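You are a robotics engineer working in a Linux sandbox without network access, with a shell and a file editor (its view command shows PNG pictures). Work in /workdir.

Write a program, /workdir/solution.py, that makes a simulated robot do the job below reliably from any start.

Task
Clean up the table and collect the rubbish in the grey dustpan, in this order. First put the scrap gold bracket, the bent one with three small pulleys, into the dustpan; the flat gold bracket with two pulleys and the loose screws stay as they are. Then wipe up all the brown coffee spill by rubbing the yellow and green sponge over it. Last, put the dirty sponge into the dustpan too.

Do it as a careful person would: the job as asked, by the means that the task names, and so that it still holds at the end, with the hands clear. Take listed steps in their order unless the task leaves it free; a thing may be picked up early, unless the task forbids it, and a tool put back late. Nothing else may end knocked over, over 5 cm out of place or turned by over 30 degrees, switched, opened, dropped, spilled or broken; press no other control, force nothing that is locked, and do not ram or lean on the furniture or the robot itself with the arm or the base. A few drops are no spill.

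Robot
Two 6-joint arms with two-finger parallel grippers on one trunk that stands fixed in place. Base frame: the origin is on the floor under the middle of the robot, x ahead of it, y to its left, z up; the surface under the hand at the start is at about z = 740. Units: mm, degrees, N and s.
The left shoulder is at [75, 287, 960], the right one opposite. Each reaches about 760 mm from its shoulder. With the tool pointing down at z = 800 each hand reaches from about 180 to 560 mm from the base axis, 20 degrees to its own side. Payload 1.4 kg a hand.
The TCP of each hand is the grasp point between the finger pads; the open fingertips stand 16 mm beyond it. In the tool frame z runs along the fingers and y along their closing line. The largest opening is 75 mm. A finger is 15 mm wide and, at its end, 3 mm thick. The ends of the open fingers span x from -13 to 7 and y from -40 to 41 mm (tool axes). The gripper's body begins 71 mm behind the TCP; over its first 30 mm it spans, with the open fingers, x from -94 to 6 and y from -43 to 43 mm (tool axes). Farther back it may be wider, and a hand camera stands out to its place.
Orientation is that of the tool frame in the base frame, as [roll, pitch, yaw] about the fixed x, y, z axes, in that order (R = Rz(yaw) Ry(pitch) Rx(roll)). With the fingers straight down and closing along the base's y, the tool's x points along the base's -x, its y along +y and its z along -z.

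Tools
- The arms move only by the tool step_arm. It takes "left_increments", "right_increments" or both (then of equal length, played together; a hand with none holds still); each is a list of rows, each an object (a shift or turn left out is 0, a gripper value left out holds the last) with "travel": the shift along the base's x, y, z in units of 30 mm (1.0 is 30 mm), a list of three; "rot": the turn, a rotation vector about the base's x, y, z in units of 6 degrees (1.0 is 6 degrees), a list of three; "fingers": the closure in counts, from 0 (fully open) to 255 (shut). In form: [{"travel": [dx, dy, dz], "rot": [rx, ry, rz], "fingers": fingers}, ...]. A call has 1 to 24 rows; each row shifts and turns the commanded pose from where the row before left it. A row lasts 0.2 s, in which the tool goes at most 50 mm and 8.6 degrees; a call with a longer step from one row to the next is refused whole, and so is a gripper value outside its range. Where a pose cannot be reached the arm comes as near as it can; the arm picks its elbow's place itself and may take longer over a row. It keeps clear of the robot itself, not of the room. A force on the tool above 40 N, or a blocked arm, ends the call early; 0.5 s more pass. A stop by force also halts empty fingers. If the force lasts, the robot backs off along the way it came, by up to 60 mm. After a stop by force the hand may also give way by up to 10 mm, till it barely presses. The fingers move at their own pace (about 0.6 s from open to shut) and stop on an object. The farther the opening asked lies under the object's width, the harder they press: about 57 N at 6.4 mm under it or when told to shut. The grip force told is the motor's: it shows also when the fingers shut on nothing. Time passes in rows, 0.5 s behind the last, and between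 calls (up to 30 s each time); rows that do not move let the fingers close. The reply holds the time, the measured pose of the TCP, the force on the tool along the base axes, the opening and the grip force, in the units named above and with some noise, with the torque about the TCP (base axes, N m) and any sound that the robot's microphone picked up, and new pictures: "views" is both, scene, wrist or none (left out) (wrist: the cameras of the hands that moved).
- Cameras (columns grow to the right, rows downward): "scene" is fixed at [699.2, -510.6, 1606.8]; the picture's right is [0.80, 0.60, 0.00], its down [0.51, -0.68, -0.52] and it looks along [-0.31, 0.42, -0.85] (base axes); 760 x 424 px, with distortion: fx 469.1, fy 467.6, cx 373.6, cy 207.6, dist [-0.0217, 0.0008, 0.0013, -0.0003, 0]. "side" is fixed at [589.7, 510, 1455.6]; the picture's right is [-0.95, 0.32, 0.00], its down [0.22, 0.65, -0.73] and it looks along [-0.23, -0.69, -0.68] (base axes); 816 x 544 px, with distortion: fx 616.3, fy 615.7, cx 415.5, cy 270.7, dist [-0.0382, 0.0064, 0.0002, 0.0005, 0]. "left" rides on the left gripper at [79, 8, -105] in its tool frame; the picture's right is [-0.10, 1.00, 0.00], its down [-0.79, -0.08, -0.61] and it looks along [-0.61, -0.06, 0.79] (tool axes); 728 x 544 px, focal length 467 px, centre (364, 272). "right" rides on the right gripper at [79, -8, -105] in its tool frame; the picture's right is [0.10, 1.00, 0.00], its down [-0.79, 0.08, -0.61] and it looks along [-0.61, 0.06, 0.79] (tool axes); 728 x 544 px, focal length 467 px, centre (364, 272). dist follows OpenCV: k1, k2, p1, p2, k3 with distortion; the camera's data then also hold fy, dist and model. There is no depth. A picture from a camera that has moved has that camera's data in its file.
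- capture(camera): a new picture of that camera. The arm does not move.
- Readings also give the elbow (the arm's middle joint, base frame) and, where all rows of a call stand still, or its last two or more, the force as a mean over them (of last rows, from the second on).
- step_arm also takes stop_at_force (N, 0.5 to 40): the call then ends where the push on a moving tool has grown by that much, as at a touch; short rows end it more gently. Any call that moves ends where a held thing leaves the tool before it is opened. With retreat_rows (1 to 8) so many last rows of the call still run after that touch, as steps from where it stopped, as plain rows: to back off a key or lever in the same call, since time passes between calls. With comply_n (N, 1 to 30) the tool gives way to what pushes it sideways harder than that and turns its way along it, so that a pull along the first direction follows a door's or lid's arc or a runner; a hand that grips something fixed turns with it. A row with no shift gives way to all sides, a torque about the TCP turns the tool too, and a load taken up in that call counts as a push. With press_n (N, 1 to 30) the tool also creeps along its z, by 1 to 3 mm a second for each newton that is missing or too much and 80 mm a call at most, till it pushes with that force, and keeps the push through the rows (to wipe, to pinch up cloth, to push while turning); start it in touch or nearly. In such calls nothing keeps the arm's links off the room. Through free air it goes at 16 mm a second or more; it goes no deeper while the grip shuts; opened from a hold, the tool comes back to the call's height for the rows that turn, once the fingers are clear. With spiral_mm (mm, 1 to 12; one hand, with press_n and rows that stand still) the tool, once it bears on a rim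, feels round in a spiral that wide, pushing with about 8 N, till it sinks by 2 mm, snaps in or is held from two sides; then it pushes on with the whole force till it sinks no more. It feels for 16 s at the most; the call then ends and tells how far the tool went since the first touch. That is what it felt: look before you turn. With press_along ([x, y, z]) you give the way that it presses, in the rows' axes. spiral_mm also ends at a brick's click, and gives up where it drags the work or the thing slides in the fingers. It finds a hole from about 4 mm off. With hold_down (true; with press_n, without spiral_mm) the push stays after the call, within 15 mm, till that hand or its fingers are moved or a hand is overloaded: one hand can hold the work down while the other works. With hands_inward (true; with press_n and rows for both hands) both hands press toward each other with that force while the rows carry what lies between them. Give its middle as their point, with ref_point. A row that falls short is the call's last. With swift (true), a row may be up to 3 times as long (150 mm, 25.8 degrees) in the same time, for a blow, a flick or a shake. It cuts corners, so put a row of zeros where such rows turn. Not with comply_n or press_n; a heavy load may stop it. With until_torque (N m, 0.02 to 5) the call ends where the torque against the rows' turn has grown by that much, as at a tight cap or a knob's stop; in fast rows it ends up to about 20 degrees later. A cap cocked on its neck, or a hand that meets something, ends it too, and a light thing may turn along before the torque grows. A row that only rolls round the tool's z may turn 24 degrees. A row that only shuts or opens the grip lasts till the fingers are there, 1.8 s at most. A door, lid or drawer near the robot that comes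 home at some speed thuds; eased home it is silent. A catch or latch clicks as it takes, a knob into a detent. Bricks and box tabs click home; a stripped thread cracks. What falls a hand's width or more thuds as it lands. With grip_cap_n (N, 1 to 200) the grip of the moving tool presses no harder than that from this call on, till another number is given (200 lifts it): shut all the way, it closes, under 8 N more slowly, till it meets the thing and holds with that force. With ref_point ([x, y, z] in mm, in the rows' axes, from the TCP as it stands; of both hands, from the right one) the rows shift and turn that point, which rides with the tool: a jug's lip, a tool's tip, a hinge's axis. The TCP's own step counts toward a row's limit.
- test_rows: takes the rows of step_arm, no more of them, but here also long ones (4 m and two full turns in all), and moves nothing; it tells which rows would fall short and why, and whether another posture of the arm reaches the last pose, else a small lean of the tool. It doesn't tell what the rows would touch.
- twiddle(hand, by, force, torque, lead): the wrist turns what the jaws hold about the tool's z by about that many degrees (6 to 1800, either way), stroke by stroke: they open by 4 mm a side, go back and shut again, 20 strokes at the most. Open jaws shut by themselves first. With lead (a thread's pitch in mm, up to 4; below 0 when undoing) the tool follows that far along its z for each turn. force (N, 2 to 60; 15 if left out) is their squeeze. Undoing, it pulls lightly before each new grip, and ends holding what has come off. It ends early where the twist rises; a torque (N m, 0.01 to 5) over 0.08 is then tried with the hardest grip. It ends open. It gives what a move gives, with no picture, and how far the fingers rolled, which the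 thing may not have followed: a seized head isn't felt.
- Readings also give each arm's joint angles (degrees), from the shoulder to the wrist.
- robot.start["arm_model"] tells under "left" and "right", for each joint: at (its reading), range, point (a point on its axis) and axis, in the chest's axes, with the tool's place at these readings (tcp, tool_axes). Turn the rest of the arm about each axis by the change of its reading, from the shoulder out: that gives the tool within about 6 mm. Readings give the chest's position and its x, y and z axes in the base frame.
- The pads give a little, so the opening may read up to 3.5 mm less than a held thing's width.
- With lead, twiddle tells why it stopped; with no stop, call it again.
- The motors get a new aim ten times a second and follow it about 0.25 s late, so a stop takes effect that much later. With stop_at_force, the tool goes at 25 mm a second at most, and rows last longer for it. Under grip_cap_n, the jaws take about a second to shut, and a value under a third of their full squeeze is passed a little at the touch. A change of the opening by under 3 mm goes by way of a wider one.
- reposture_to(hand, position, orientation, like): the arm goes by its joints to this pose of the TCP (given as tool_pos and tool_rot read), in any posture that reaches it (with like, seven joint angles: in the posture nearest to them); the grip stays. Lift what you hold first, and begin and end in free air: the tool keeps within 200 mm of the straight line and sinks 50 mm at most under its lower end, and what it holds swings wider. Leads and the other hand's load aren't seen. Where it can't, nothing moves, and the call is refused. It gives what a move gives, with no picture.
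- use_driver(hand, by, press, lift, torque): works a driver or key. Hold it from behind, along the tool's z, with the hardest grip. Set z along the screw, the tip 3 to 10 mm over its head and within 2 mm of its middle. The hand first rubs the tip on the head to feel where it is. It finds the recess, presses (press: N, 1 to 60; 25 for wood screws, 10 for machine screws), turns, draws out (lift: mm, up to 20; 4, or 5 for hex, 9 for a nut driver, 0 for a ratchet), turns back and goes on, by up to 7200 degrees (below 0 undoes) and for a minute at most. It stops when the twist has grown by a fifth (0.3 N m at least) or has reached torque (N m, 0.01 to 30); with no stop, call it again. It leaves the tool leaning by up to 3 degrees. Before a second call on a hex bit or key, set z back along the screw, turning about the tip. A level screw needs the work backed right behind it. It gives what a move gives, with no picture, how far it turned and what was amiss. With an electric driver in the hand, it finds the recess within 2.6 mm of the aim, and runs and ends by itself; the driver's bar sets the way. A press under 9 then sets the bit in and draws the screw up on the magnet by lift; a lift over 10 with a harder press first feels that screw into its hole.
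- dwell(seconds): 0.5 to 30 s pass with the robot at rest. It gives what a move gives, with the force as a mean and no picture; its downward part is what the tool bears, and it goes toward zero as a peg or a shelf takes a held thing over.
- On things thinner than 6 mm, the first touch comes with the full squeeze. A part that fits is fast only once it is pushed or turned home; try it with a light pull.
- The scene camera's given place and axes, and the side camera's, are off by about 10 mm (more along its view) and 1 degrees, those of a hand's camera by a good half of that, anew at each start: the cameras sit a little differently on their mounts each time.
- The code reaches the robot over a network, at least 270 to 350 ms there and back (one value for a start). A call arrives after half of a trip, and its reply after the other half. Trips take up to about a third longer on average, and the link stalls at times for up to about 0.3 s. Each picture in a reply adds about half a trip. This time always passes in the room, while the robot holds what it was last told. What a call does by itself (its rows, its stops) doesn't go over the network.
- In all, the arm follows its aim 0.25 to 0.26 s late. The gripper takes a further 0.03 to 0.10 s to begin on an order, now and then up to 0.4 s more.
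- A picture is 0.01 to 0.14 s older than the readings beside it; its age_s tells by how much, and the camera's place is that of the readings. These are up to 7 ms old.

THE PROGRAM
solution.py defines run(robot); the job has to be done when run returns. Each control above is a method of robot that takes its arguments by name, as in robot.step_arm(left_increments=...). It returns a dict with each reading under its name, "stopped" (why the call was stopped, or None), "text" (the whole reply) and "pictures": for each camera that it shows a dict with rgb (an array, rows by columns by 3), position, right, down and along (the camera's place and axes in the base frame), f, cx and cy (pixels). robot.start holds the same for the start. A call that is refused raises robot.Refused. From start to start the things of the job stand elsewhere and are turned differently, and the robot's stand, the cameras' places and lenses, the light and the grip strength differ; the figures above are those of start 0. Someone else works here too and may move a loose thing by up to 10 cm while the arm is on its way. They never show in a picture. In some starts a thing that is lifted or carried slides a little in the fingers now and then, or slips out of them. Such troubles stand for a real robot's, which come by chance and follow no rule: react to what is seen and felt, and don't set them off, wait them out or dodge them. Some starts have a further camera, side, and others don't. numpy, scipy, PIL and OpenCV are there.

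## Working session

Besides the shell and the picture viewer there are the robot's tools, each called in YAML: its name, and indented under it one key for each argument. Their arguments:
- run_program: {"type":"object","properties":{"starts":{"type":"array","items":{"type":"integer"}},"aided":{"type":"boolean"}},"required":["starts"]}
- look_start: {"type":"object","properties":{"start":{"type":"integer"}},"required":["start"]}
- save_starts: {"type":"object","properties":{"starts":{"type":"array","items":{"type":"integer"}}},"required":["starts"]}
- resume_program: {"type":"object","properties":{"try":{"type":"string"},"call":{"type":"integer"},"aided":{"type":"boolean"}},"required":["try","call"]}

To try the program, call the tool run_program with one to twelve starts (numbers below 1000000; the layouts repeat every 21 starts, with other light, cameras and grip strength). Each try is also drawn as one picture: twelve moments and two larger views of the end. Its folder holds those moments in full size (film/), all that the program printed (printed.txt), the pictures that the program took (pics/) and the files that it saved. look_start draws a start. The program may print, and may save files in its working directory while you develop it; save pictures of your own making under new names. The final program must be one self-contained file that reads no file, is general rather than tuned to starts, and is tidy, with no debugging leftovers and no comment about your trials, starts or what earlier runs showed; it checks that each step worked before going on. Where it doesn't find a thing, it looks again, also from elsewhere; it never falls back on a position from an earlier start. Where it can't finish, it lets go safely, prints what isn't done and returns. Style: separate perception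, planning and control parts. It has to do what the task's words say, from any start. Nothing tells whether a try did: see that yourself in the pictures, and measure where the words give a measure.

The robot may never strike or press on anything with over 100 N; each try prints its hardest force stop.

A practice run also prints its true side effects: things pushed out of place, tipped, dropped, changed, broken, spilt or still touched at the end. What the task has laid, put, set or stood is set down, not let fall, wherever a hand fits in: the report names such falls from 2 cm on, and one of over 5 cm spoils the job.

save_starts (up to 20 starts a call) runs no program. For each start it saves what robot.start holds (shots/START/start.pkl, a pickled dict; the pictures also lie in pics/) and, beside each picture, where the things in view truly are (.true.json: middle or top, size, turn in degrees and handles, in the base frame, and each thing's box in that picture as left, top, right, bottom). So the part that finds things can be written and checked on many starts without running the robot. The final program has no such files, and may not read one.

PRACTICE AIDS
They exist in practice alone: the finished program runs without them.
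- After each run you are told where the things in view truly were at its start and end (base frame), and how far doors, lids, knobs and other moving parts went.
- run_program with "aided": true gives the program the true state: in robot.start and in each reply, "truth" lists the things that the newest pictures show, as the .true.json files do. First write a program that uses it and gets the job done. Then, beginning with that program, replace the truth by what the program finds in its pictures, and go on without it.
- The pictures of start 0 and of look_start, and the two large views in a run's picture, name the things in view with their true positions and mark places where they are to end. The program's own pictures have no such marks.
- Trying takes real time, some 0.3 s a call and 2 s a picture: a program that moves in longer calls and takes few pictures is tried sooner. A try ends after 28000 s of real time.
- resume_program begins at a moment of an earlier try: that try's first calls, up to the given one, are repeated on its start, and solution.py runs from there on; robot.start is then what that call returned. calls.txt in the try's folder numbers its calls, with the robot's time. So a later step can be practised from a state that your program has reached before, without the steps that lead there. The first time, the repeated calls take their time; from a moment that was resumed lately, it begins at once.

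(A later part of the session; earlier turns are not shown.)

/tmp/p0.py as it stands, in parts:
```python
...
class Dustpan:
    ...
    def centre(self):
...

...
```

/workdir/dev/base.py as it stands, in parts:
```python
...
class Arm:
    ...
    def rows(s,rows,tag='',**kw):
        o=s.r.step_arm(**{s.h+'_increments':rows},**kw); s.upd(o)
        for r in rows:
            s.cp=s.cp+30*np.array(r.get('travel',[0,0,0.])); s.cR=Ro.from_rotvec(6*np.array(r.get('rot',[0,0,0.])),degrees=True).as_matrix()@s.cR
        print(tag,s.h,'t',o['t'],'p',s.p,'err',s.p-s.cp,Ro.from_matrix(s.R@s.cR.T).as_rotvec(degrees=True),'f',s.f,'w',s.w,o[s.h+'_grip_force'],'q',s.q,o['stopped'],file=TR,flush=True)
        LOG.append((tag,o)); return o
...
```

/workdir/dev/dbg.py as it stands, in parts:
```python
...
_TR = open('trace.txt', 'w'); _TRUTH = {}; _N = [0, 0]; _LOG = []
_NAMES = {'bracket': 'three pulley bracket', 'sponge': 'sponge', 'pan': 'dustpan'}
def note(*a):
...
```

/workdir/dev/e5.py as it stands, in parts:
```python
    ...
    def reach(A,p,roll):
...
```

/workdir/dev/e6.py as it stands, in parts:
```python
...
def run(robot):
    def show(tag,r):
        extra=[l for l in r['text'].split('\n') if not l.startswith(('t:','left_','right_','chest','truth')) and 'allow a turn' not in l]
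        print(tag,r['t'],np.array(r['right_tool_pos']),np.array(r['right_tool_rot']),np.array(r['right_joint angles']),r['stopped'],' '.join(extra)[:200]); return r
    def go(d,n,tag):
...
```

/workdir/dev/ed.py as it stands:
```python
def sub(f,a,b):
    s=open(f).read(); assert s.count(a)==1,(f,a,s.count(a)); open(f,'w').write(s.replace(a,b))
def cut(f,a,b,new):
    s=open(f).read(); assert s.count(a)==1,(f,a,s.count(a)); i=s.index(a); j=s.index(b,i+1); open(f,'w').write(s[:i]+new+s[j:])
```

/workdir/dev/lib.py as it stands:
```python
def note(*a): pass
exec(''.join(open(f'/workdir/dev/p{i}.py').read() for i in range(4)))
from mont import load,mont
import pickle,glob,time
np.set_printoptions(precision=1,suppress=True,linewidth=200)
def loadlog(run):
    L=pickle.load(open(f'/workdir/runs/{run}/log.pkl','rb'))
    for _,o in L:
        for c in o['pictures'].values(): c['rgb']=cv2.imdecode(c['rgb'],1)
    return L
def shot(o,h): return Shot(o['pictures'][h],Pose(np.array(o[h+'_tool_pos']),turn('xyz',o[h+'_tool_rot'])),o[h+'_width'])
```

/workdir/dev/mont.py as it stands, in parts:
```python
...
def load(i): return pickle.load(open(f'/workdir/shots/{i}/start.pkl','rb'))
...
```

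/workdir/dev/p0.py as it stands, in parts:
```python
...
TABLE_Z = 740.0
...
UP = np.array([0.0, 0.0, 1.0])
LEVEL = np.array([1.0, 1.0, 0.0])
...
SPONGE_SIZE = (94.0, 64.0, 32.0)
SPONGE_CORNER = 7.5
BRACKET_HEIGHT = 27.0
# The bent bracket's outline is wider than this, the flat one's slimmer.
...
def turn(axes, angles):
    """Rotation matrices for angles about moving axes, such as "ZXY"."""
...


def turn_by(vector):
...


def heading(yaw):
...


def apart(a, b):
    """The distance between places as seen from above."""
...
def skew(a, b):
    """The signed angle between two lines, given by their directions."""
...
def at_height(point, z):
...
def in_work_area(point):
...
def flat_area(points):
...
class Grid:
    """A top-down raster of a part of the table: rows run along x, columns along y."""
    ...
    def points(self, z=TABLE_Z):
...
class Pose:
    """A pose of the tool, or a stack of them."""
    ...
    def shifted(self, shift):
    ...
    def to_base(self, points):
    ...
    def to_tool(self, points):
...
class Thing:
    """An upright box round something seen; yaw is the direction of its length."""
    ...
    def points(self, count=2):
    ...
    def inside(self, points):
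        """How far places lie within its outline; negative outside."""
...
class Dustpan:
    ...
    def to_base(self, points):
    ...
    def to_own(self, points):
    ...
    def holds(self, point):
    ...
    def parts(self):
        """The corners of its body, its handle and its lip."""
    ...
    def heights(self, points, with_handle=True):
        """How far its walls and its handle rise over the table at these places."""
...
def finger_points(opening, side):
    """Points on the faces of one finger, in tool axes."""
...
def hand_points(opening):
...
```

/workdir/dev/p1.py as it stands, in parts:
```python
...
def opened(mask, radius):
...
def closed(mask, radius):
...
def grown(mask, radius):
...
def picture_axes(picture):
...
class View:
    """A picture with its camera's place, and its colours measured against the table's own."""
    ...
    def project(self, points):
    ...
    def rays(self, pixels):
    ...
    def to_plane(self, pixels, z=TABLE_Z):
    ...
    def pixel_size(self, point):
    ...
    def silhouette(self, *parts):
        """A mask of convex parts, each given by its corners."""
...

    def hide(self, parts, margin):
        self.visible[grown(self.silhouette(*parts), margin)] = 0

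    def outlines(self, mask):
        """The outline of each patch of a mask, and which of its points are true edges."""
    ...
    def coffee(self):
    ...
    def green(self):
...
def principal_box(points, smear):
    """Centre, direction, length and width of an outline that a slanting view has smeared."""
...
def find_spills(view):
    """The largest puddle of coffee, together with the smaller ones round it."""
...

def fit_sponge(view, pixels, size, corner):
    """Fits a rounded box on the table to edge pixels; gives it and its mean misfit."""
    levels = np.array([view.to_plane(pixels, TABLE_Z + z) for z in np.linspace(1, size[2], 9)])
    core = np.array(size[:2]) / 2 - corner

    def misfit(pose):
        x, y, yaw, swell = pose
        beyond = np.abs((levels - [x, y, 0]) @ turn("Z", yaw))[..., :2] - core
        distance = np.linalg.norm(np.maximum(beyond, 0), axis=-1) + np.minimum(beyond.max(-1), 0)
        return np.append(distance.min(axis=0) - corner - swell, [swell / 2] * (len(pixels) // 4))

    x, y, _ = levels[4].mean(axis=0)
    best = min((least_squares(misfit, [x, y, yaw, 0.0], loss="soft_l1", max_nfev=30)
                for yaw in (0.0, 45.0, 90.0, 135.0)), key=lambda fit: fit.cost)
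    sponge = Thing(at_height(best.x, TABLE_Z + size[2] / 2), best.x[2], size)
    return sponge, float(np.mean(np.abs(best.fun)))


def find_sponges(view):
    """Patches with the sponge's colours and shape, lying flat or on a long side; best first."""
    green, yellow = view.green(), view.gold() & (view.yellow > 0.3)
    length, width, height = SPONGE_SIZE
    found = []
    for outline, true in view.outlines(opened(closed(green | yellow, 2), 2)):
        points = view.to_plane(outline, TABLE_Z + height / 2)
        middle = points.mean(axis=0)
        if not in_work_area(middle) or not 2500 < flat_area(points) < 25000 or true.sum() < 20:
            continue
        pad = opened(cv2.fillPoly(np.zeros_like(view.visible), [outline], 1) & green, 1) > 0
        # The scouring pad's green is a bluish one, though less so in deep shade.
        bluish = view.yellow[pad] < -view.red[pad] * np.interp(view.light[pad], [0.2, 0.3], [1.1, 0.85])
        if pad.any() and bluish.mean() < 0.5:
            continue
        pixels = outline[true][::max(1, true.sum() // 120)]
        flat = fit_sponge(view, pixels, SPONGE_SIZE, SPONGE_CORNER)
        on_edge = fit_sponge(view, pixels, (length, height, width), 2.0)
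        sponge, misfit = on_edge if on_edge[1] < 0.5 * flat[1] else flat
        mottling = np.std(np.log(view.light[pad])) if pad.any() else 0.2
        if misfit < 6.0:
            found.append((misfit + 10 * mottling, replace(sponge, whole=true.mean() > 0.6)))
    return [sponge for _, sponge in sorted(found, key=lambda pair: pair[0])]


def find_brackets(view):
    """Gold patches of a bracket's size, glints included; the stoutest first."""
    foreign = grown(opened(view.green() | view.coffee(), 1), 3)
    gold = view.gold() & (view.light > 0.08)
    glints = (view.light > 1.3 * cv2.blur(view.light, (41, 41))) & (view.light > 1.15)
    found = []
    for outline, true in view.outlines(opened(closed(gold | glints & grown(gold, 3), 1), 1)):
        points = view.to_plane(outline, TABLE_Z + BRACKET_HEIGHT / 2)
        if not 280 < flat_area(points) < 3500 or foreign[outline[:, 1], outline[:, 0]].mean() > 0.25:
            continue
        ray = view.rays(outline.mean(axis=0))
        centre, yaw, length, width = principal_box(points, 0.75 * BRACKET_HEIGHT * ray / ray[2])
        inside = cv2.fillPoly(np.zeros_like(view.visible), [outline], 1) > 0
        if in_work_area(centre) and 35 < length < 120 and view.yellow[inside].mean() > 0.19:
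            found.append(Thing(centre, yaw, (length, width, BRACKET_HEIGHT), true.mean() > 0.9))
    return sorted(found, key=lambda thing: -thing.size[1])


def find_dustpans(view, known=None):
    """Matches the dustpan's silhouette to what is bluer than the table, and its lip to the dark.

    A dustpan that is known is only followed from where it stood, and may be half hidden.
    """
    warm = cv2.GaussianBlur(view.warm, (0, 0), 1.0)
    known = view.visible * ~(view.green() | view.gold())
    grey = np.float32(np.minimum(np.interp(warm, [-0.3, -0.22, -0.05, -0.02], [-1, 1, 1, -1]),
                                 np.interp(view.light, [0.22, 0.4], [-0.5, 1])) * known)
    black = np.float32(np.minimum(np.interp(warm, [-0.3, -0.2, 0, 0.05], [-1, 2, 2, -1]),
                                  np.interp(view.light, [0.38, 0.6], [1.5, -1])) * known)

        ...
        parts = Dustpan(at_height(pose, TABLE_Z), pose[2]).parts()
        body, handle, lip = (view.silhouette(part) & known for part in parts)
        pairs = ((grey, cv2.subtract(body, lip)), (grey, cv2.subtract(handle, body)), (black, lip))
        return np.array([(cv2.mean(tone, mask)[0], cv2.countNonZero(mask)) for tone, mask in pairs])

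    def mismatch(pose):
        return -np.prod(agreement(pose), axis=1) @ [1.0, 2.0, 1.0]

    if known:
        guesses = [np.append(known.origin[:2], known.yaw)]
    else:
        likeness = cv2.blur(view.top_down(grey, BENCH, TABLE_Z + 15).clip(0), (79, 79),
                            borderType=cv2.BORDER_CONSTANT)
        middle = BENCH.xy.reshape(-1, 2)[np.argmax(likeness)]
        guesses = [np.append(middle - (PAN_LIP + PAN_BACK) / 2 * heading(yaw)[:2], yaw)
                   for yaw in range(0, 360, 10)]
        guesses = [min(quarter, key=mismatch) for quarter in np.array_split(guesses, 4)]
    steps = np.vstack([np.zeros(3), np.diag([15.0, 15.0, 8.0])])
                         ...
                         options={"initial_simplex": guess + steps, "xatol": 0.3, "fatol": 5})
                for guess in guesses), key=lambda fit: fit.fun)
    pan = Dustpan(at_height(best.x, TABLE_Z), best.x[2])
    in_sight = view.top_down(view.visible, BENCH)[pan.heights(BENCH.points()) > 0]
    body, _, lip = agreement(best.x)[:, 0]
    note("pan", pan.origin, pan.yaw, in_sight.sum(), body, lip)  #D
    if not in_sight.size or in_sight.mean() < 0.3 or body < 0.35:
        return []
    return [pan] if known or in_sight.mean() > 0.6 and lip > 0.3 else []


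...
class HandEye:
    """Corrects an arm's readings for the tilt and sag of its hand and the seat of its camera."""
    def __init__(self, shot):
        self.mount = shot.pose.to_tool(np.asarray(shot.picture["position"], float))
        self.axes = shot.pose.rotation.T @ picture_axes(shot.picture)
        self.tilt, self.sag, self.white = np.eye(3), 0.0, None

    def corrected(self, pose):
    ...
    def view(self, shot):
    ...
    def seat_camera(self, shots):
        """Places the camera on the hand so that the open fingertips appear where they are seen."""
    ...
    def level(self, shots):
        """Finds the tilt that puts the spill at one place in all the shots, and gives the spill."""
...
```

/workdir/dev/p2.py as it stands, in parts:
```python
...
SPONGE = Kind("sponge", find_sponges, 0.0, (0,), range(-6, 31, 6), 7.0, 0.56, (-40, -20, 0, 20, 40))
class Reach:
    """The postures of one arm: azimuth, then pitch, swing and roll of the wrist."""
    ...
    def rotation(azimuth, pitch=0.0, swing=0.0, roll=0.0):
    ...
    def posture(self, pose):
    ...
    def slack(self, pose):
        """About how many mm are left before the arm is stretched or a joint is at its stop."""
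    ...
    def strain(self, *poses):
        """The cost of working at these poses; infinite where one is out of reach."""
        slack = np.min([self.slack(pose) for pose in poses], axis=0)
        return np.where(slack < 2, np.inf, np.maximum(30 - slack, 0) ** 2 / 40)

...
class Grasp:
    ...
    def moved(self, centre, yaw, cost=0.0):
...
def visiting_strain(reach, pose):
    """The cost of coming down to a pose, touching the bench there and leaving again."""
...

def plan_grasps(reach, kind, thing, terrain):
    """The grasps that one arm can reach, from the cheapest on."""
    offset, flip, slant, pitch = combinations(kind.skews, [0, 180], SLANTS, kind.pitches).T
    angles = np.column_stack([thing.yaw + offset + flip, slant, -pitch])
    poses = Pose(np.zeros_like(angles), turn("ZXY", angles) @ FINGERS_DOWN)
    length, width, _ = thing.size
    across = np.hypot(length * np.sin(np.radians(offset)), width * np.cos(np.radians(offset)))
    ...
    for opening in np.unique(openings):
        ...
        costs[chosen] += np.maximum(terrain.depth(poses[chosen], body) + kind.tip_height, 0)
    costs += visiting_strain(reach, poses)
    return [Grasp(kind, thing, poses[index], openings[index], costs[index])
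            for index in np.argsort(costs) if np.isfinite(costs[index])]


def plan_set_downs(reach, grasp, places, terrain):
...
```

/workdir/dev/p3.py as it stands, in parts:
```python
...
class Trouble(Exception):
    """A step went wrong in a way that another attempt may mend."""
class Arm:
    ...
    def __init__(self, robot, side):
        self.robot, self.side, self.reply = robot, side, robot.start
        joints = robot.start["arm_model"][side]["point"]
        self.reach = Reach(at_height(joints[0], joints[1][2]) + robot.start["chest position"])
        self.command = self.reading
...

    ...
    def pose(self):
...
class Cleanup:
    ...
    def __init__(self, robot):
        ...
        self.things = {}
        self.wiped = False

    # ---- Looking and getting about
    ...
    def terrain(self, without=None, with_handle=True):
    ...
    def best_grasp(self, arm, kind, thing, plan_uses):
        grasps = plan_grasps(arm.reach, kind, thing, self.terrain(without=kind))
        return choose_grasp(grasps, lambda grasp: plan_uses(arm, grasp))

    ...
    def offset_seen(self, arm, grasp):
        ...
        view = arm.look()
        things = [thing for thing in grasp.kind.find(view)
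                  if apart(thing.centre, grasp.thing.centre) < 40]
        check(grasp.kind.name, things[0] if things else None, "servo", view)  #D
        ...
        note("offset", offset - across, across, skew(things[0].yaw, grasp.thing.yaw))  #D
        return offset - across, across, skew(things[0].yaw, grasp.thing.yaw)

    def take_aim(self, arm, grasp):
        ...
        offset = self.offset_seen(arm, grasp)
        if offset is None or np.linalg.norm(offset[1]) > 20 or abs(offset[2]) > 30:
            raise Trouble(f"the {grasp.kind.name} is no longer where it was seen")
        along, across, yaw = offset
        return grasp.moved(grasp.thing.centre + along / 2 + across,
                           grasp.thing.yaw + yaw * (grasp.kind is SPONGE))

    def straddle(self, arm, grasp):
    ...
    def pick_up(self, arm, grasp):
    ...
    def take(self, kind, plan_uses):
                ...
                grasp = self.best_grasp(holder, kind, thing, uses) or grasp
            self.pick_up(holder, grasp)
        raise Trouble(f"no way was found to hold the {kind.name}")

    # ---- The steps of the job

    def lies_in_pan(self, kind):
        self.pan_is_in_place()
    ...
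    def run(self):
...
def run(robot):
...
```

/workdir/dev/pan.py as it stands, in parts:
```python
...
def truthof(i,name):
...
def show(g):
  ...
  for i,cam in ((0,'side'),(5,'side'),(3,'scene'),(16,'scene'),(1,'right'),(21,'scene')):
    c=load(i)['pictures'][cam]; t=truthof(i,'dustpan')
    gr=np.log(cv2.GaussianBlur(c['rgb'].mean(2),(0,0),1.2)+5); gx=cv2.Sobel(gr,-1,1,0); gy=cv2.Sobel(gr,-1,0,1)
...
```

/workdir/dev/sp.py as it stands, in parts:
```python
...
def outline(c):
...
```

```bash
cd /workdir/dev; python - <<'EOF'
from ed import *
sub('p1.py',"def find_dustpans(view, known=None):","def find_dustpans(view, last=None):")
sub('p1.py',"A dustpan that is known is only followed from where it stood, and may be half hidden.","Given where it was last seen, it is only followed from there, and may be half hidden.")
sub('p1.py',"    if known:\n        guesses = [np.append(known.origin[:2], known.yaw)]","    if last:\n        guesses = [np.append(last.origin[:2], last.yaw)]")
sub('p1.py',"if known or in_sight","if last or in_sight")
EOF
cat > mock.py <<'EOF'
"""python mock.py START[:event,event] ... ; events: slipB slipS slipW slipP moveB moveS movePan noside nosponge film"""
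import sys,os,time,traceback,numpy as np,cv2
from mont import load
from pan import truthof
src=''.join(l for i in range(4) for l in open(f'/workdir/dev/p{i}.py') if not l.rstrip().endswith('#D') or 'print(' in l)
import types; S=types.ModuleType('S'); sys.modules['S']=S; S.note=lambda *a:None; open('/tmp/S.py','w').write(src); exec(compile(src,'/tmp/S.py','exec'),S.__dict__)
from S import *
np.set_printoptions(precision=0,suppress=True)
class Mock:
    class Refused(Exception): pass
    def __init__(s,i,ev):
        st=s.st=load(i); s.ev=set(ev); s.n=0; s.hits=0; s.rng=np.random.default_rng(i)
        tp,tb,ts=(truthof(i,n) for n in('dustpan','three pulley bracket','sponge'))
        s.pan=Dustpan(at_height(tp['centre'],740),tp['yaw']); c=st['pictures']['scene']; v=View(c,c['position'],picture_axes(c))
        c=st['pictures'].get('side',c); v=View(c,c['position'],picture_axes(c)); sp=find_spills(v)[0]; off=(sp.centre-[462,18,740]+25)%50-25
        g=Grid(sp.centre[:2]-80,sp.centre[:2]+80,2.0).points().reshape(-1,3); s.dirt=np.array([p for p in g if cv2.pointPolygonTest(np.float32(sp.outline[:,:2]),(float(p[0]),float(p[1])),False)>0])-off
        s.T={'B':Thing(np.array(tb['centre'],float),tb['yaw'],(52,24,26)),'S':Thing(np.array(ts['centre'],float),find_sponges(v)[0].yaw,SPONGE_SIZE)}
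        s.flat=Thing(sp.centre-off+[168,92,5],90,(60,13,10))
        if 'nosponge' in ev: s.T['S'].centre[1]=1500
        s.cmd={h:Pose(np.array(st[h+'_tool_pos']),turn('xyz',st[h+'_tool_rot'])) for h in('left','right')}; s.pose=dict(s.cmd); s.w={h:75. for h in s.cmd}; s.ask=dict(s.w); s.held={}
        s.mount={h:(s.cmd[h].to_tool(np.array(st['pictures'][h]['position'])),s.cmd[h].rotation.T@picture_axes(st['pictures'][h])) for h in s.cmd}
        s.reach={h:Reach(at_height(st['arm_model'][h]['point'][0],st['arm_model'][h]['point'][1][2])+st['chest position']) for h in s.cmd}
        s.start=dict(st,**s.reply([n for n in st['pictures'] if not(n=='side' and 'noside' in ev)]))
    def render(s,n):
        c=dict(s.st['pictures'][n])
        if n in s.cmd:
            p=s.pose[n]; A=p.rotation@s.mount[n][1]; c.update(position=p.position+p.rotation@s.mount[n][0],right=A[:,0],down=A[:,1],along=A[:,2])
        v=View.__new__(View); v.origin,v.axes=np.array(c['position']),picture_axes(c); v.focal=np.array([c['f'],c.get('fy',c['f'])]); v.middle=np.array([c['cx'],c['cy']])-.5; v.radial=np.array(c.get('dist',(0,0)))[:2]
        im=np.full(c['rgb'].shape,180,np.uint8); v.visible=np.zeros(im.shape[:2],np.uint8)
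        def draw(P,col):
            if ((P-v.origin)@v.axes[:,2]).max()>20: im[v.silhouette(P)>0]=col
        for p,u in zip(s.dirt,v.project(s.dirt).clip(-99,2000)): cv2.circle(im,(int(u[0]),int(u[1])),int(np.clip(2/max(v.pixel_size(p),.1),1,20)),(90,45,12),-1)
        for P,col in zip(s.pan.parts(),((110,116,124),(110,116,124),(45,46,49))): draw(P,col)
        draw(s.flat.points(),(150,135,70))
        for k,t in s.T.items():
            P=t.points(); draw(P,(170,155,60) if k=='S' else (150,135,70))
            if k=='S': draw(P[1::2],(35,80,50))
        if n in s.cmd:
            for sd in(-1,1): draw(s.pose[n].to_base(finger_points(s.w[n],sd)),(30,30,30))
        c['rgb']=im; return c
    def reply(s,views=(),stopped=None,text=''):
        o={'stopped':stopped,'text':text,'pictures':{n:s.render(n) for n in views}}
        for h,p in s.pose.items():
            o.update({h+'_tool_pos':p.position.tolist(),h+'_tool_rot':Rotation.from_matrix(p.rotation).as_euler('xyz',degrees=True).tolist(),h+'_width':s.w[h],h+'_grip_force':10. if h in s.held or s.ask[h]==0 else 0.,h+'_elbow':s.st[h+'_elbow'],h+'_joint angles':[0]*7})
        return o
    def capture(s,camera): s.n+=1; return {'pictures':{camera:s.render(camera)}}
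    def reposture_to(s,hand,position,orientation,like): s.cmd[hand]=Pose(np.array(position),turn('xyz',orientation)); return s.reply()
    def once(s,e):
        if e in s.ev: s.ev.remove(e); return True
    def drop(s,h):
        k=s.held.pop(h)[0]; t=s.T[k]; s.fall=getattr(s,'fall',{}); s.fall[k]=int(t.centre[2]-740-t.size[2]/2); t.centre[2]=740+t.size[2]/2; s.w[h]=s.ask[h]
    def step_arm(s,views=None,grip_cap_n=None,**k):
        (key,rows),=k.items(); h=key.split('_')[0]; s.n+=1; assert 1<=len(rows)<=24; assert s.n<2500
        for r in rows:
            d,w=np.array(r.get('travel',[0,0,0]))*30,np.array(r.get('rot',[0,0,0]))*6.
            assert np.linalg.norm(d)<=50 and np.linalg.norm(w)<=8.6
            c=Pose(s.cmd[h].position+d,turn_by(w)@s.cmd[h].rotation)
            if s.reach[h].slack(c)<-10: print('  oor',h,c.position,s.reach[h].posture(c)); return s.reply(text='out of reach')
            s.cmd[h]=c; p=c.shifted(UP*np.clip(s.pose[h].position[2]-c.position[2],-6,6)); body=hand_points(s.w[h])
            if h in s.held: body=np.vstack([body,s.held[h][2]])
            P=p.to_base(body); p=s.pose[h]=p.shifted(UP*max(0,740-P[:,2].min())); P=p.to_base(hand_points(s.w[h]))
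            if (s.pan.heights(P)-4>P[:,2]-740).any(): s.hits+=1
            if 'fingers' in r:
                assert isinstance(r['fingers'],int); a=s.ask[h]=75*(1-r['fingers']/255)
                if h in s.held and a>s.w[h]+8: s.drop(h)
                if h not in s.held:
                    for n,t in s.T.items():
                        if np.linalg.norm(t.centre-p.position)<28 and a<40 and a<s.w[h]-8: s.held[h]=(n,p.to_tool(t.centre),p.to_tool(t.points()),heading(t.yaw)@p.rotation)
                    s.w[h]=max(a,24) if h in s.held else a
            for n,t in s.T.items():
                if h not in s.held and np.linalg.norm(t.centre-p.position)<75 and s.once('move'+n): t.centre[:2]+=[-60,-20] if n=='B' else [20,80]; t.yaw+=20
            if h in s.held:
                n,cen,_,ax=s.held[h]; t=s.T[n]; t.centre=p.position+p.rotation@cen; ax=p.rotation@ax; t.yaw=np.degrees(np.arctan2(ax[1],ax[0]))
                low=t.centre[2]<759
                if n=='S' and low and np.linalg.norm(d[:2])>3: s.dirt=s.dirt[(t.inside(s.dirt)<(40 if 'film' in s.ev else 4))]; s.rubbed=1
                if not low and getattr(s,'rubbed',0) and t.centre[2]>790: s.once('film')
                if n=='B' and t.centre[2]>800 and s.once('movePan'): s.pan.origin[:2]+=[10,-80]
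                if (t.centre[2]>790 and s.once('slip'+n)) or (n=='S' and low and len(s.dirt)<300 and s.once('slipW')) or (n=='S' and s.pan.holds(t.centre) and s.once('slipP')) or (n=='B' and s.pan.holds(t.centre) and s.once('slipQ')):
                    s.drop(h); s.cmd[h]=p; return s.reply(stopped='the held thing left the tool')
        return s.reply([h] if views else ())
for a in sys.argv[1:]:
    i,_,ev=a.partition(':'); m=Mock(int(i),ev.split(',')); t0=time.time(); print('==',a)
    try: run(m)
    except Exception: traceback.print_exc(limit=-3)
    print('  calls',m.n,'dirt',len(m.dirt),{k:m.pan.to_own(t.centre)[:2] for k,t in m.T.items()}.__repr__().replace('array',''),'fall',getattr(m,'fall',0),'panhits',m.hits,'unused',m.ev-{''},'%.0fs'%(time.time()-t0))
EOF
(OMP_NUM_THREADS=1 python mock.py 1 2:slipB,moveS 4:slipW,noside 5:movePan,film > /tmp/m1.txt 2>&1 &  OMP_NUM_THREADS=1 python mock.py 6:slipS,moveB 12:slipP 13:slipQ 14:nosponge > /tmp/m2.txt 2>&1; wait); cat /tmp/m1.txt /tmp/m2.txt | uniq | cut -c1-170 | head -70
```

```text
== 1
TROUBLE the bracket is no longer where it was seen
Not done: put the bent bracket into the dustpan; wipe up the coffee; put the sponge into the dustpan (the bracket is no longer where it was seen).
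  calls 80 dirt 1083 {'B': ([ 170., -255.]), 'S': ([592.,  43.])} fall 0 panhits 0 unused set() 12s
== 2:slipB,moveS
TROUBLE the right arm was stopped: the held thing left the tool
TROUBLE the bracket is not in the hand
TROUBLE the sponge is no longer where it was seen
Done: the bracket and the sponge lie in the dustpan and the coffee is wiped up.
  calls 219 dirt 0 {'B': ([59., 61.]), 'S': ([ 47., -39.])} fall {'B': 5, 'S': 5} panhits 0 unused set() 25s
== 4:slipW,noside
TROUBLE the bracket is no longer where it was seen
Not done: put the bent bracket into the dustpan; wipe up the coffee; put the sponge into the dustpan (the bracket is no longer where it was seen).
  calls 79 dirt 1153 {'B': ([ 215., -250.]), 'S': ([483.,  11.])} fall 0 panhits 0 unused {'slipW', 'noside'} 9s
== 5:movePan,film
PAN DOUBT
TROUBLE some coffee is left on the table
Done: the bracket and the sponge lie in the dustpan and the coffee is wiped up.
  calls 191 dirt 0 {'B': ([ 42., -59.]), 'S': ([46., 40.])} fall {'B': 5, 'S': 5} panhits 0 unused set() 9s
== 6:slipS,moveB
TROUBLE the bracket is no longer where it was seen
TROUBLE the left arm was stopped: the held thing left the tool
TROUBLE some coffee is left on the table
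Done: the bracket and the sponge lie in the dustpan and the coffee is wiped up.
  calls 251 dirt 0 {'B': ([ 47., -67.]), 'S': ([47., 41.])} fall {'B': 5, 'S': 5} panhits 0 unused set() 21s
== 12:slipP
TROUBLE the right arm was stopped: the held thing left the tool
Done: the bracket and the sponge lie in the dustpan and the coffee is wiped up.
  calls 212 dirt 0 {'B': ([41., 57.]), 'S': ([ 43., -41.])} fall {'B': 5, 'S': 5} panhits 0 unused set() 19s
== 13:slipQ
TROUBLE the right arm was stopped: the held thing left the tool
Done: the bracket and the sponge lie in the dustpan and the coffee is wiped up.
  calls 208 dirt 0 {'B': ([ 46., -63.]), 'S': ([47., 20.])} fall {'B': 5, 'S': 5} panhits 12 unused set() 13s
== 14:nosponge
TROUBLE the sponge was not found
Not done: wipe up the coffee; put the sponge into the dustpan (the sponge was not found).
  calls 280 dirt 1130 {'B': ([50., 58.]), 'S': ([-1782.,    22.])} fall {'B': 5} panhits 0 unused {'nosponge'} 13s
```

```bash
cd /workdir/dev; python - <<'EOF'
from ed import *
cut('p1.py',"        if not 280 < flat_area(points) < 3500","        inside = cv2.fillPoly(np.zeros_like(view.visible), [outline], 1) > 0","""        ray = view.rays(outline.mean(axis=0))
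        stretch = np.clip(-np.linalg.norm(ray) / ray[2] / 1.5, 1, 3)
        if not 280 < flat_area(points) < 3500 * stretch:
            continue
        if foreign[outline[:, 1], outline[:, 0]].mean() > 0.25:
            continue
        centre, yaw, length, width = principal_box(points, 0.75 * BRACKET_HEIGHT * ray / ray[2])
""")
sub('p1.py',"35 < length < 120 and","35 < length < 120 * stretch and")
sub('p3.py',"""        if offset is None or np.linalg.norm(offset[1]) > 20 or abs(offset[2]) > 30:
            raise Trouble(f"the {grasp.kind.name} is no longer where it was seen")
        along, across, yaw = offset
        return grasp.moved(grasp.thing.centre + along / 2 + across,
                           grasp.thing.yaw + yaw * (grasp.kind is SPONGE))
""","""        if offset is None or np.linalg.norm(offset[1]) > 22 or abs(offset[2]) > 15:
            raise Trouble(f"the {grasp.kind.name} is no longer where it was seen")
        along, across, yaw = offset
        return grasp.moved(grasp.thing.centre + along / 2 + across, grasp.thing.yaw + yaw)
""")
sub('p3.py',"""        return offset - across, across, skew(things[0].yaw, grasp.thing.yaw)
""","""        # From so low a place only the sponge, whose shape is known, shows its direction.
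        yaw = skew(things[0].yaw, grasp.thing.yaw) if grasp.kind is SPONGE else 0.0
        return offset - across, across, yaw
""")
sub('p2.py',"def plan_grasps(reach, kind, thing, terrain):\n    \"\"\"The grasps that one arm can reach, from the cheapest on.\"\"\"","def plan_grasps(reach, kind, thing, terrain, failures=()):\n    \"\"\"The grasps that one arm can reach, from the cheapest on; those like a failed one cost more.\"\"\"")
sub('p2.py',"    costs += visiting_strain(reach, poses)\n","""    costs += visiting_strain(reach, poses)
    for failed in failures:
        alike = np.linalg.norm(poses.rotation - failed.rotation, axis=(1, 2)) < 0.3
        costs += 4.0 * (alike & (apart(poses.position, failed.position) < 20))
""")
sub('p3.py',"self.terrain(without=kind))\n        return choose_grasp","self.terrain(without=kind), self.failed_grasps)\n        return choose_grasp")
sub('p3.py',"        self.wiped = False\n","        self.failed_grasps = []\n        self.wiped = False\n")
sub('p3.py',"            self.pick_up(holder, grasp)\n","""            try:
                self.pick_up(holder, grasp)
            except Trouble:
                self.failed_grasps.append(grasp.pose)
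                raise
""")
EOF
cat > mk.sh <<'EOF'
#!/bin/bash
cd /workdir/dev; printf '%s\n' "$@" | OMP_NUM_THREADS=1 xargs -P2 -I{} sh -c 'python mock.py {} 2>&1 | uniq | cut -c1-150 | sed "s/Done: the bracket.*/DONE/" | tr "\n" "|" > /tmp/mk_{}.txt; echo >> /tmp/mk_{}.txt'; for a in "$@"; do cat /tmp/mk_$a.txt; done
EOF
chmod +x mk.sh; ./mk.sh 1 4:slipW,noside 8 18 && ./build.sh
```

```text
== 1|DONE|  calls 185 dirt 0 {'B': ([ 45., -58.]), 'S': ([43., 39.])} fall {'B': 5, 'S': 5} panhits 0 unused set() 12s|
== 4:slipW,noside|TROUBLE the left arm was stopped: the held thing left the tool|DONE|  calls 180 dirt 0 {'B': ([ 43., -58.]), 'S': ([46., 40.])} fall {'B': 5, 'S': 5} panhits 0 unused {'noside'} 11s|
== 8|  oor right [ 712. -117.  752.] [ 18.  41. -18. -43.]|TROUBLE the right arm is at the end of its reach|DONE|  calls 212 dirt 0 {'B': ([ 53., -63.]), 'S': ([48., 41.])} fall {'B': 5, 'S': 5} panhits 0 unused set() 13s|
== 18|  oor right [ 723. -165.  755.] [ 13.  41. -18. -42.]|TROUBLE the right arm is at the end of its reach|  oor right [ 723. -164.  755.] [ 13.  42. -17. -42.]|TROUBLE the right arm is at the end of its reach|  oor right [ 711. -155.  772.] [ 14.  40. -15. -29.]|TROUBLE the right arm is at the end of its reach|  oor right [ 723. -164.  755.] [ 13.  42. -17. -42.]|TROUBLE the right arm is at the end of its reach|  oor right [ 724. -147.  755.] [ 11.  44.   1. -23.]|TROUBLE the right arm is at the end of its reach|  oor right [ 710. -156.  775.] [ 15.  40. -16. -30.]|TROUBLE the right arm is at the end of its reach|  oor right [ 723. -164.  755.] [ 13.  42. -17. -42.]|TROUBLE the right arm is at the end of its reach|  oor right [ 724. -147.  755.] [ 11.  44.   1. -23.]|TROUBLE the right arm is at the end of its reach|Not done: put the bent bracket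 into the dustpan; wipe up the coffee; put the sponge into the dustpan (the right arm is at the end of its reach).|  calls 225 dirt 1082 {'B': ([-76., 248.]), 'S': ([-402.,  -71.])} fall 0 panhits 0 unused set() 11s|
1522 ../solution.py
```

```bash
cd /workdir/dev; cat > t7.py <<'EOF'
from lib import *
def variants(view,near):
    gold = view.gold() & (view.light > 0.08)
    glints = (view.light > 1.3 * cv2.blur(view.light, (41, 41))) & (view.light > 1.15); z=753.5
    os_=[o for o,t in view.outlines(opened(closed(gold | glints & grown(gold, 3), 1), 1)) if apart(view.to_plane(o.mean(0),z),near)<40]
    if not os_: return None
    o=max(os_,key=len); ray=view.rays(o.mean(0)); sm=0.75*27*ray/ray[2]
    a=principal_box(view.to_plane(o,z),sm)
    Q=view.origin+view.rays(o)*(z-view.origin[2])/ray[2]; P=Q-np.outer(Q[:,2]-z,ray/ray[2])
    b=principal_box(P,sm)
    return a,b,np.degrees(np.arccos(-ray[2]/np.linalg.norm(ray))),ray*LEVEL/np.hypot(*ray[:2])
for run in sorted(glob.glob('../runs/009*')+glob.glob('../runs/01[12]*')):
    L=dict(loadlog(run.split('/')[-1])); h='right'
    eye=HandEye(shot(L[0],h)); ks=[k for k in L if h in L[k]['pictures'] and k>0]; sh=[shot(L[k],h) for k in ks[:4]]; eye.seat_camera(sh); eye.level(sh); out=[]
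    for k in ks[4:7]:
        s=shot(L[k],h); t=[t for t in L[k]['truth'] if t['name']=='three pulley bracket']
        if not t: continue
        low=eye.corrected(s.pose).to_base(hand_points(s.opening))[:,2].min()-740
        if low<12: eye.sag=low
        c=np.array(t[0]['centre']); r=variants(eye.view(s),c)
        if r: out.append('%2.0f: %+3.0f %+3.0f w%2.0f/%2.0f'%(r[2],(r[0][0]-c)@r[3],(r[1][0]-c)@r[3],r[0][3],r[1][3]))
    print(run[8:],' | '.join(out))
EOF
python t7.py
```

```text
009_start0 49: -12 -14 w35/33 | 36:  -4  -7 w30/29 | 39:  -3  -7 w30/30
009_start2 40: -11 -15 w29/27 | 54: -12 -17 w31/30 | 66:  +9  -8 w55/43
009_start3 41:  -3  -6 w30/28 | 49:  -5 -10 w30/27 | 59:  -6 -15 w31/25
009_start7 33:  +0  -1 w34/33 | 11:  -4  -6 w30/30 | 22:  -4  -7 w31/31
011_start0 30:  -1  -2 w30/30 | 62: -22 -29 w29/26 | 74:  +5 -25 w27/26
011_start18 35: +11  +8 w32/32 | 63:  +7  -4 w33/30 | 72:  +1 -28 w26/18
011_start7 17:  +2  +1 w30/30 | 42:  -5  -8 w29/27 | 52:  -3 -10 w30/28
012_start0 29:  -2  -3 w30/30 | 64: -19 -22 w42/34 | 79: +42 -15 w62/ 0
012_start18 35: +11  +8 w32/32 | 63:  +8  -4 w35/31 | 72:  +0 -30 w25/18
012_start3 20:  +1  -0 w29/28 | 55:  -5 -11 w30/26 | 64:  -6 -18 w31/26
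012_start8 34:  +4  +2 w33/33 | 65:  +5  -4 w40/35 | 76:  -3 -27 w35/31
012_start9 21:  +7  +7 w31/31 | 48:  -2  -8 w30/28 | 58:  -5 -14 w31/27
```

```bash
cd /workdir/dev; python - <<'EOF'
from ed import *
sub('t7.py',"ray*LEVEL/np.hypot(*ray[:2])\n","ray*LEVEL/np.hypot(*ray[:2]),view.to_plane(o,743)\n")
sub('t7.py',"""out.append('%2.0f: %+3.0f %+3.0f w%2.0f/%2.0f'%(r[2],(r[0][0]-c)@r[3],(r[1][0]-c)@r[3],r[0][3],r[1][3]))""","""out.append('%2.0f: %+3.0f e%+3.0f'%(r[2],(r[0][0]-c)@r[3],((r[4]-c)@r[3]).min()+np.linalg.norm((r[3]@turn('Z',t[0]['yaw']))[:2]*[28,14])))""")
EOF
python t7.py
```

```text
009_start0 49: -12 e -8 | 36:  -4 e -2 | 39:  -3 e -2
009_start2 40: -11 e -6 | 54: -12 e -6 | 66:  +9 e -1
009_start3 41:  -3 e +1 | 49:  -5 e +0 | 59:  -6 e -3
009_start7 33:  +0 e +2 | 11:  -4 e -4 | 22:  -4 e -5
011_start0 30:  -1 e +0 | 62: -22 e-19 | 74:  +5 e-12
011_start18 35: +11 e+10 | 63:  +7 e +5 | 72:  +1 e -7
011_start7 17:  +2 e +2 | 42:  -5 e +2 | 52:  -3 e +0
012_start0 29:  -2 e -1 | 64: -19 e-11 | 79: +42 e -2
012_start18 35: +11 e+10 | 63:  +8 e +4 | 72:  +0 e -9
012_start3 20:  +1 e +4 | 55:  -5 e +0 | 64:  -6 e -5
012_start8 34:  +4 e +4 | 65:  +5 e +2 | 76:  -3 e -8
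012_start9 21:  +7 e +8 | 48:  -2 e +1 | 58:  -5 e -3
```

```bash
cd /workdir/dev; python - <<'EOF'
from ed import *
cut('p1.py',"def find_brackets(","def find_dustpans(",'''def find_brackets(view, known_yaw=None):
    """Gold patches of a bracket's size, glints included; the stoutest first.

    With its direction known, a bracket is placed by its near edge, which holds in a grazing view too.
    """
    height = BRACKET_SIZE[2]
    foreign = grown(opened(view.green() | view.coffee(), 1), 3)
    gold = view.gold() & (view.light > 0.08)
    glints = (view.light > 1.3 * cv2.blur(view.light, (41, 41))) & (view.light > 1.15)
    found = []
    for outline, true in view.outlines(opened(closed(gold | glints & grown(gold, 3), 1), 1)):
        points = view.to_plane(outline, TABLE_Z + height / 2)
        if flat_area(points) < 280 or foreign[outline[:, 1], outline[:, 0]].mean() > 0.25:
            continue
        ray = view.rays(outline.mean(axis=0))
        centre, yaw, length, width = principal_box(points, 0.75 * height * ray / ray[2])
        if known_yaw is not None:
            ahead = (centre - view.origin) * LEVEL / apart(centre, view.origin)
            depth = np.linalg.norm(ahead @ turn("Z", known_yaw) * BRACKET_SIZE)
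            edge = np.min((view.to_plane(outline, TABLE_Z + 1.5) - centre) @ ahead)
            centre, yaw = centre + (edge + depth / 2) * ahead, known_yaw
        elif flat_area(points) > 3500 or not 35 < length < 120:
            continue
        if in_work_area(centre) and view.yellow[view.filled(outline)].mean() > 0.19:
            found.append(Thing(centre, yaw, (length, width, height), true.mean() > 0.9))
    return sorted(found, key=lambda thing: -thing.size[1])


''')
sub('p0.py',"BRACKET_HEIGHT = 27.0","BRACKET_SIZE = (56.0, 28.0, 27.0)")
sub('p1.py',"    def hide(self","    def filled(self, outline):\n        return cv2.fillPoly(np.zeros_like(self.visible), [outline], 1) > 0\n\n    def hide(self")
sub('p1.py',"opened(cv2.fillPoly(np.zeros_like(view.visible), [outline], 1) & green, 1) > 0","opened(view.filled(outline) & green, 1) > 0")
sub('p1.py',"def fit_sponge(view, pixels, size, corner):","def fit_sponge(view, pixels, size, corner, yaws):")
sub('p1.py',"for yaw in (0.0, 45.0, 90.0, 135.0)), key","for yaw in yaws), key")
sub('p1.py',"def find_sponges(view):","def find_sponges(view, known_yaw=None):")
sub('p1.py',"    length, width, height = SPONGE_SIZE\n","    length, width, height = SPONGE_SIZE\n    yaws = (0.0, 45.0, 90.0, 135.0) if known_yaw is None else (known_yaw,)\n")
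sub('p1.py',"SPONGE_SIZE, SPONGE_CORNER)","SPONGE_SIZE, SPONGE_CORNER, yaws)")
sub('p1.py',"(length, height, width), 2.0)","(length, height, width), 2.0, yaws)")
sub('p3.py',"grasp.kind.find(view)\n","grasp.kind.find(view, grasp.thing.yaw)\n")
sub('p3.py',"""        # From so low a place only the sponge, whose shape is known, shows its direction.
        yaw = skew(things[0].yaw, grasp.thing.yaw) if grasp.kind is SPONGE else 0.0
        return offset - across, across, yaw
""","""        return offset - across, across, skew(things[0].yaw, grasp.thing.yaw)
""")
EOF
grep -n BRACKET_HEIGHT p?.py; ./mk.sh 1 8 18 0 && ./build.sh
```

```text
== 1|DONE|  calls 184 dirt 0 {'B': ([50., 53.]), 'S': ([ 43., -41.])} fall {'B': 5, 'S': 5} panhits 0 unused set() 19s|
== 8|DONE|  calls 186 dirt 0 {'B': ([ 41., -55.]), 'S': ([48., 40.])} fall {'B': 5, 'S': 5} panhits 0 unused set() 15s|
== 18|DONE|  calls 185 dirt 0 {'B': ([ 41., -55.]), 'S': ([46., 41.])} fall {'B': 5, 'S': 5} panhits 0 unused set() 19s|
== 0|DONE|  calls 186 dirt 0 {'B': ([50., 70.]), 'S': ([ 47., -20.])} fall {'B': 5, 'S': 5} panhits 0 unused set() 20s|
1531 ../solution.py
```

```bash
cd /workdir/dev; ls; wc -l p0.py p1.py p2.py p3.py dbg.py; cat build.sh mk.sh nt.sh tr.sh; ls ../runs
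```

```text
bak
base.py
build.sh
camerr.py
dbg.py
e1.py
e2.py
e3.py
e4.py
e5.py
e6.py
ed.py
lib.py
mk.sh
mm.py
mock.py
mont.py
nt.sh
overview.py
p0.py
p1.py
p2.py
p3.py
pan.py
pics
sp.py
t.py
t2.py
t3.py
t4.py
t5.py
t6.py
t7.py
tr.sh
trace.txt
v1.py
v2.py
v3.py
  245 p0.py
  368 p1.py
  260 p2.py
  586 p3.py
   72 dbg.py
 1531 total
#!/bin/bash
cd /workdir/dev
if [ "$1" = final ]; then cat p0.py p1.py p2.py p3.py | grep -v '#D$' > ../solution.py
else cat p0.py p1.py p2.py p3.py dbg.py > ../solution.py; fi
python -m py_compile ../solution.py && wc -l ../solution.py
#!/bin/bash
cd /workdir/dev; printf '%s\n' "$@" | OMP_NUM_THREADS=1 xargs -P2 -I{} sh -c 'python mock.py {} 2>&1 | uniq | cut -c1-150 | sed "s/Done: the bracket.*/DONE/" | tr "\n" "|" > /tmp/mk_{}.txt; echo >> /tmp/mk_{}.txt'; for a in "$@"; do cat /tmp/mk_$a.txt; done
#!/bin/bash
# nt.sh RUN [pattern] : notes with call numbers
sed 's/array(//g; s/)//g; s/  */ /g; s/\[ /[/g; s/ \]/]/g; s/\.\([], ]\)/\1/g; s/,//g' /workdir/runs/$1/trace.txt | awk '$1!="#"{n=$1} $1=="#"{$1=n; print}' | grep -v ' pan \[\| resync\| tips\| mount\| stroke ' | grep -E "${2:-.}" | sed 's/check //; s/\[94 64 32\] //' | cut -c1-${3:-150}
#!/bin/bash
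# tr.sh RUN from to : call lines
sed 's/ hand out of reach, approached as far as the arm can/ OOR/; s/array(//g; s/  */ /g; s/\[ /[/g; s/ \]/]/g' /workdir/runs/$1/trace.txt | awk -v a=$2 -v b=$3 '$1!="#"{n=$1} n>=a && n<=b' | grep -v '^# pan\|^# resync' | cut -c1-${4:-170}
003_start0
004_start0
004_start21
005_start18
005_start8
006_start21
007_start0
007_start21
008_start10
008_start11
008_start17
008_start2
009_start0
009_start2
009_start3
009_start7
010_start0
011_start0
011_start18
011_start7
012_start0
012_start18
012_start3
012_start8
012_start9
013_start1
013_start12
013_start13
013_start14
013_start19
013_start2
013_start20
013_start4
013_start5
013_start6
```

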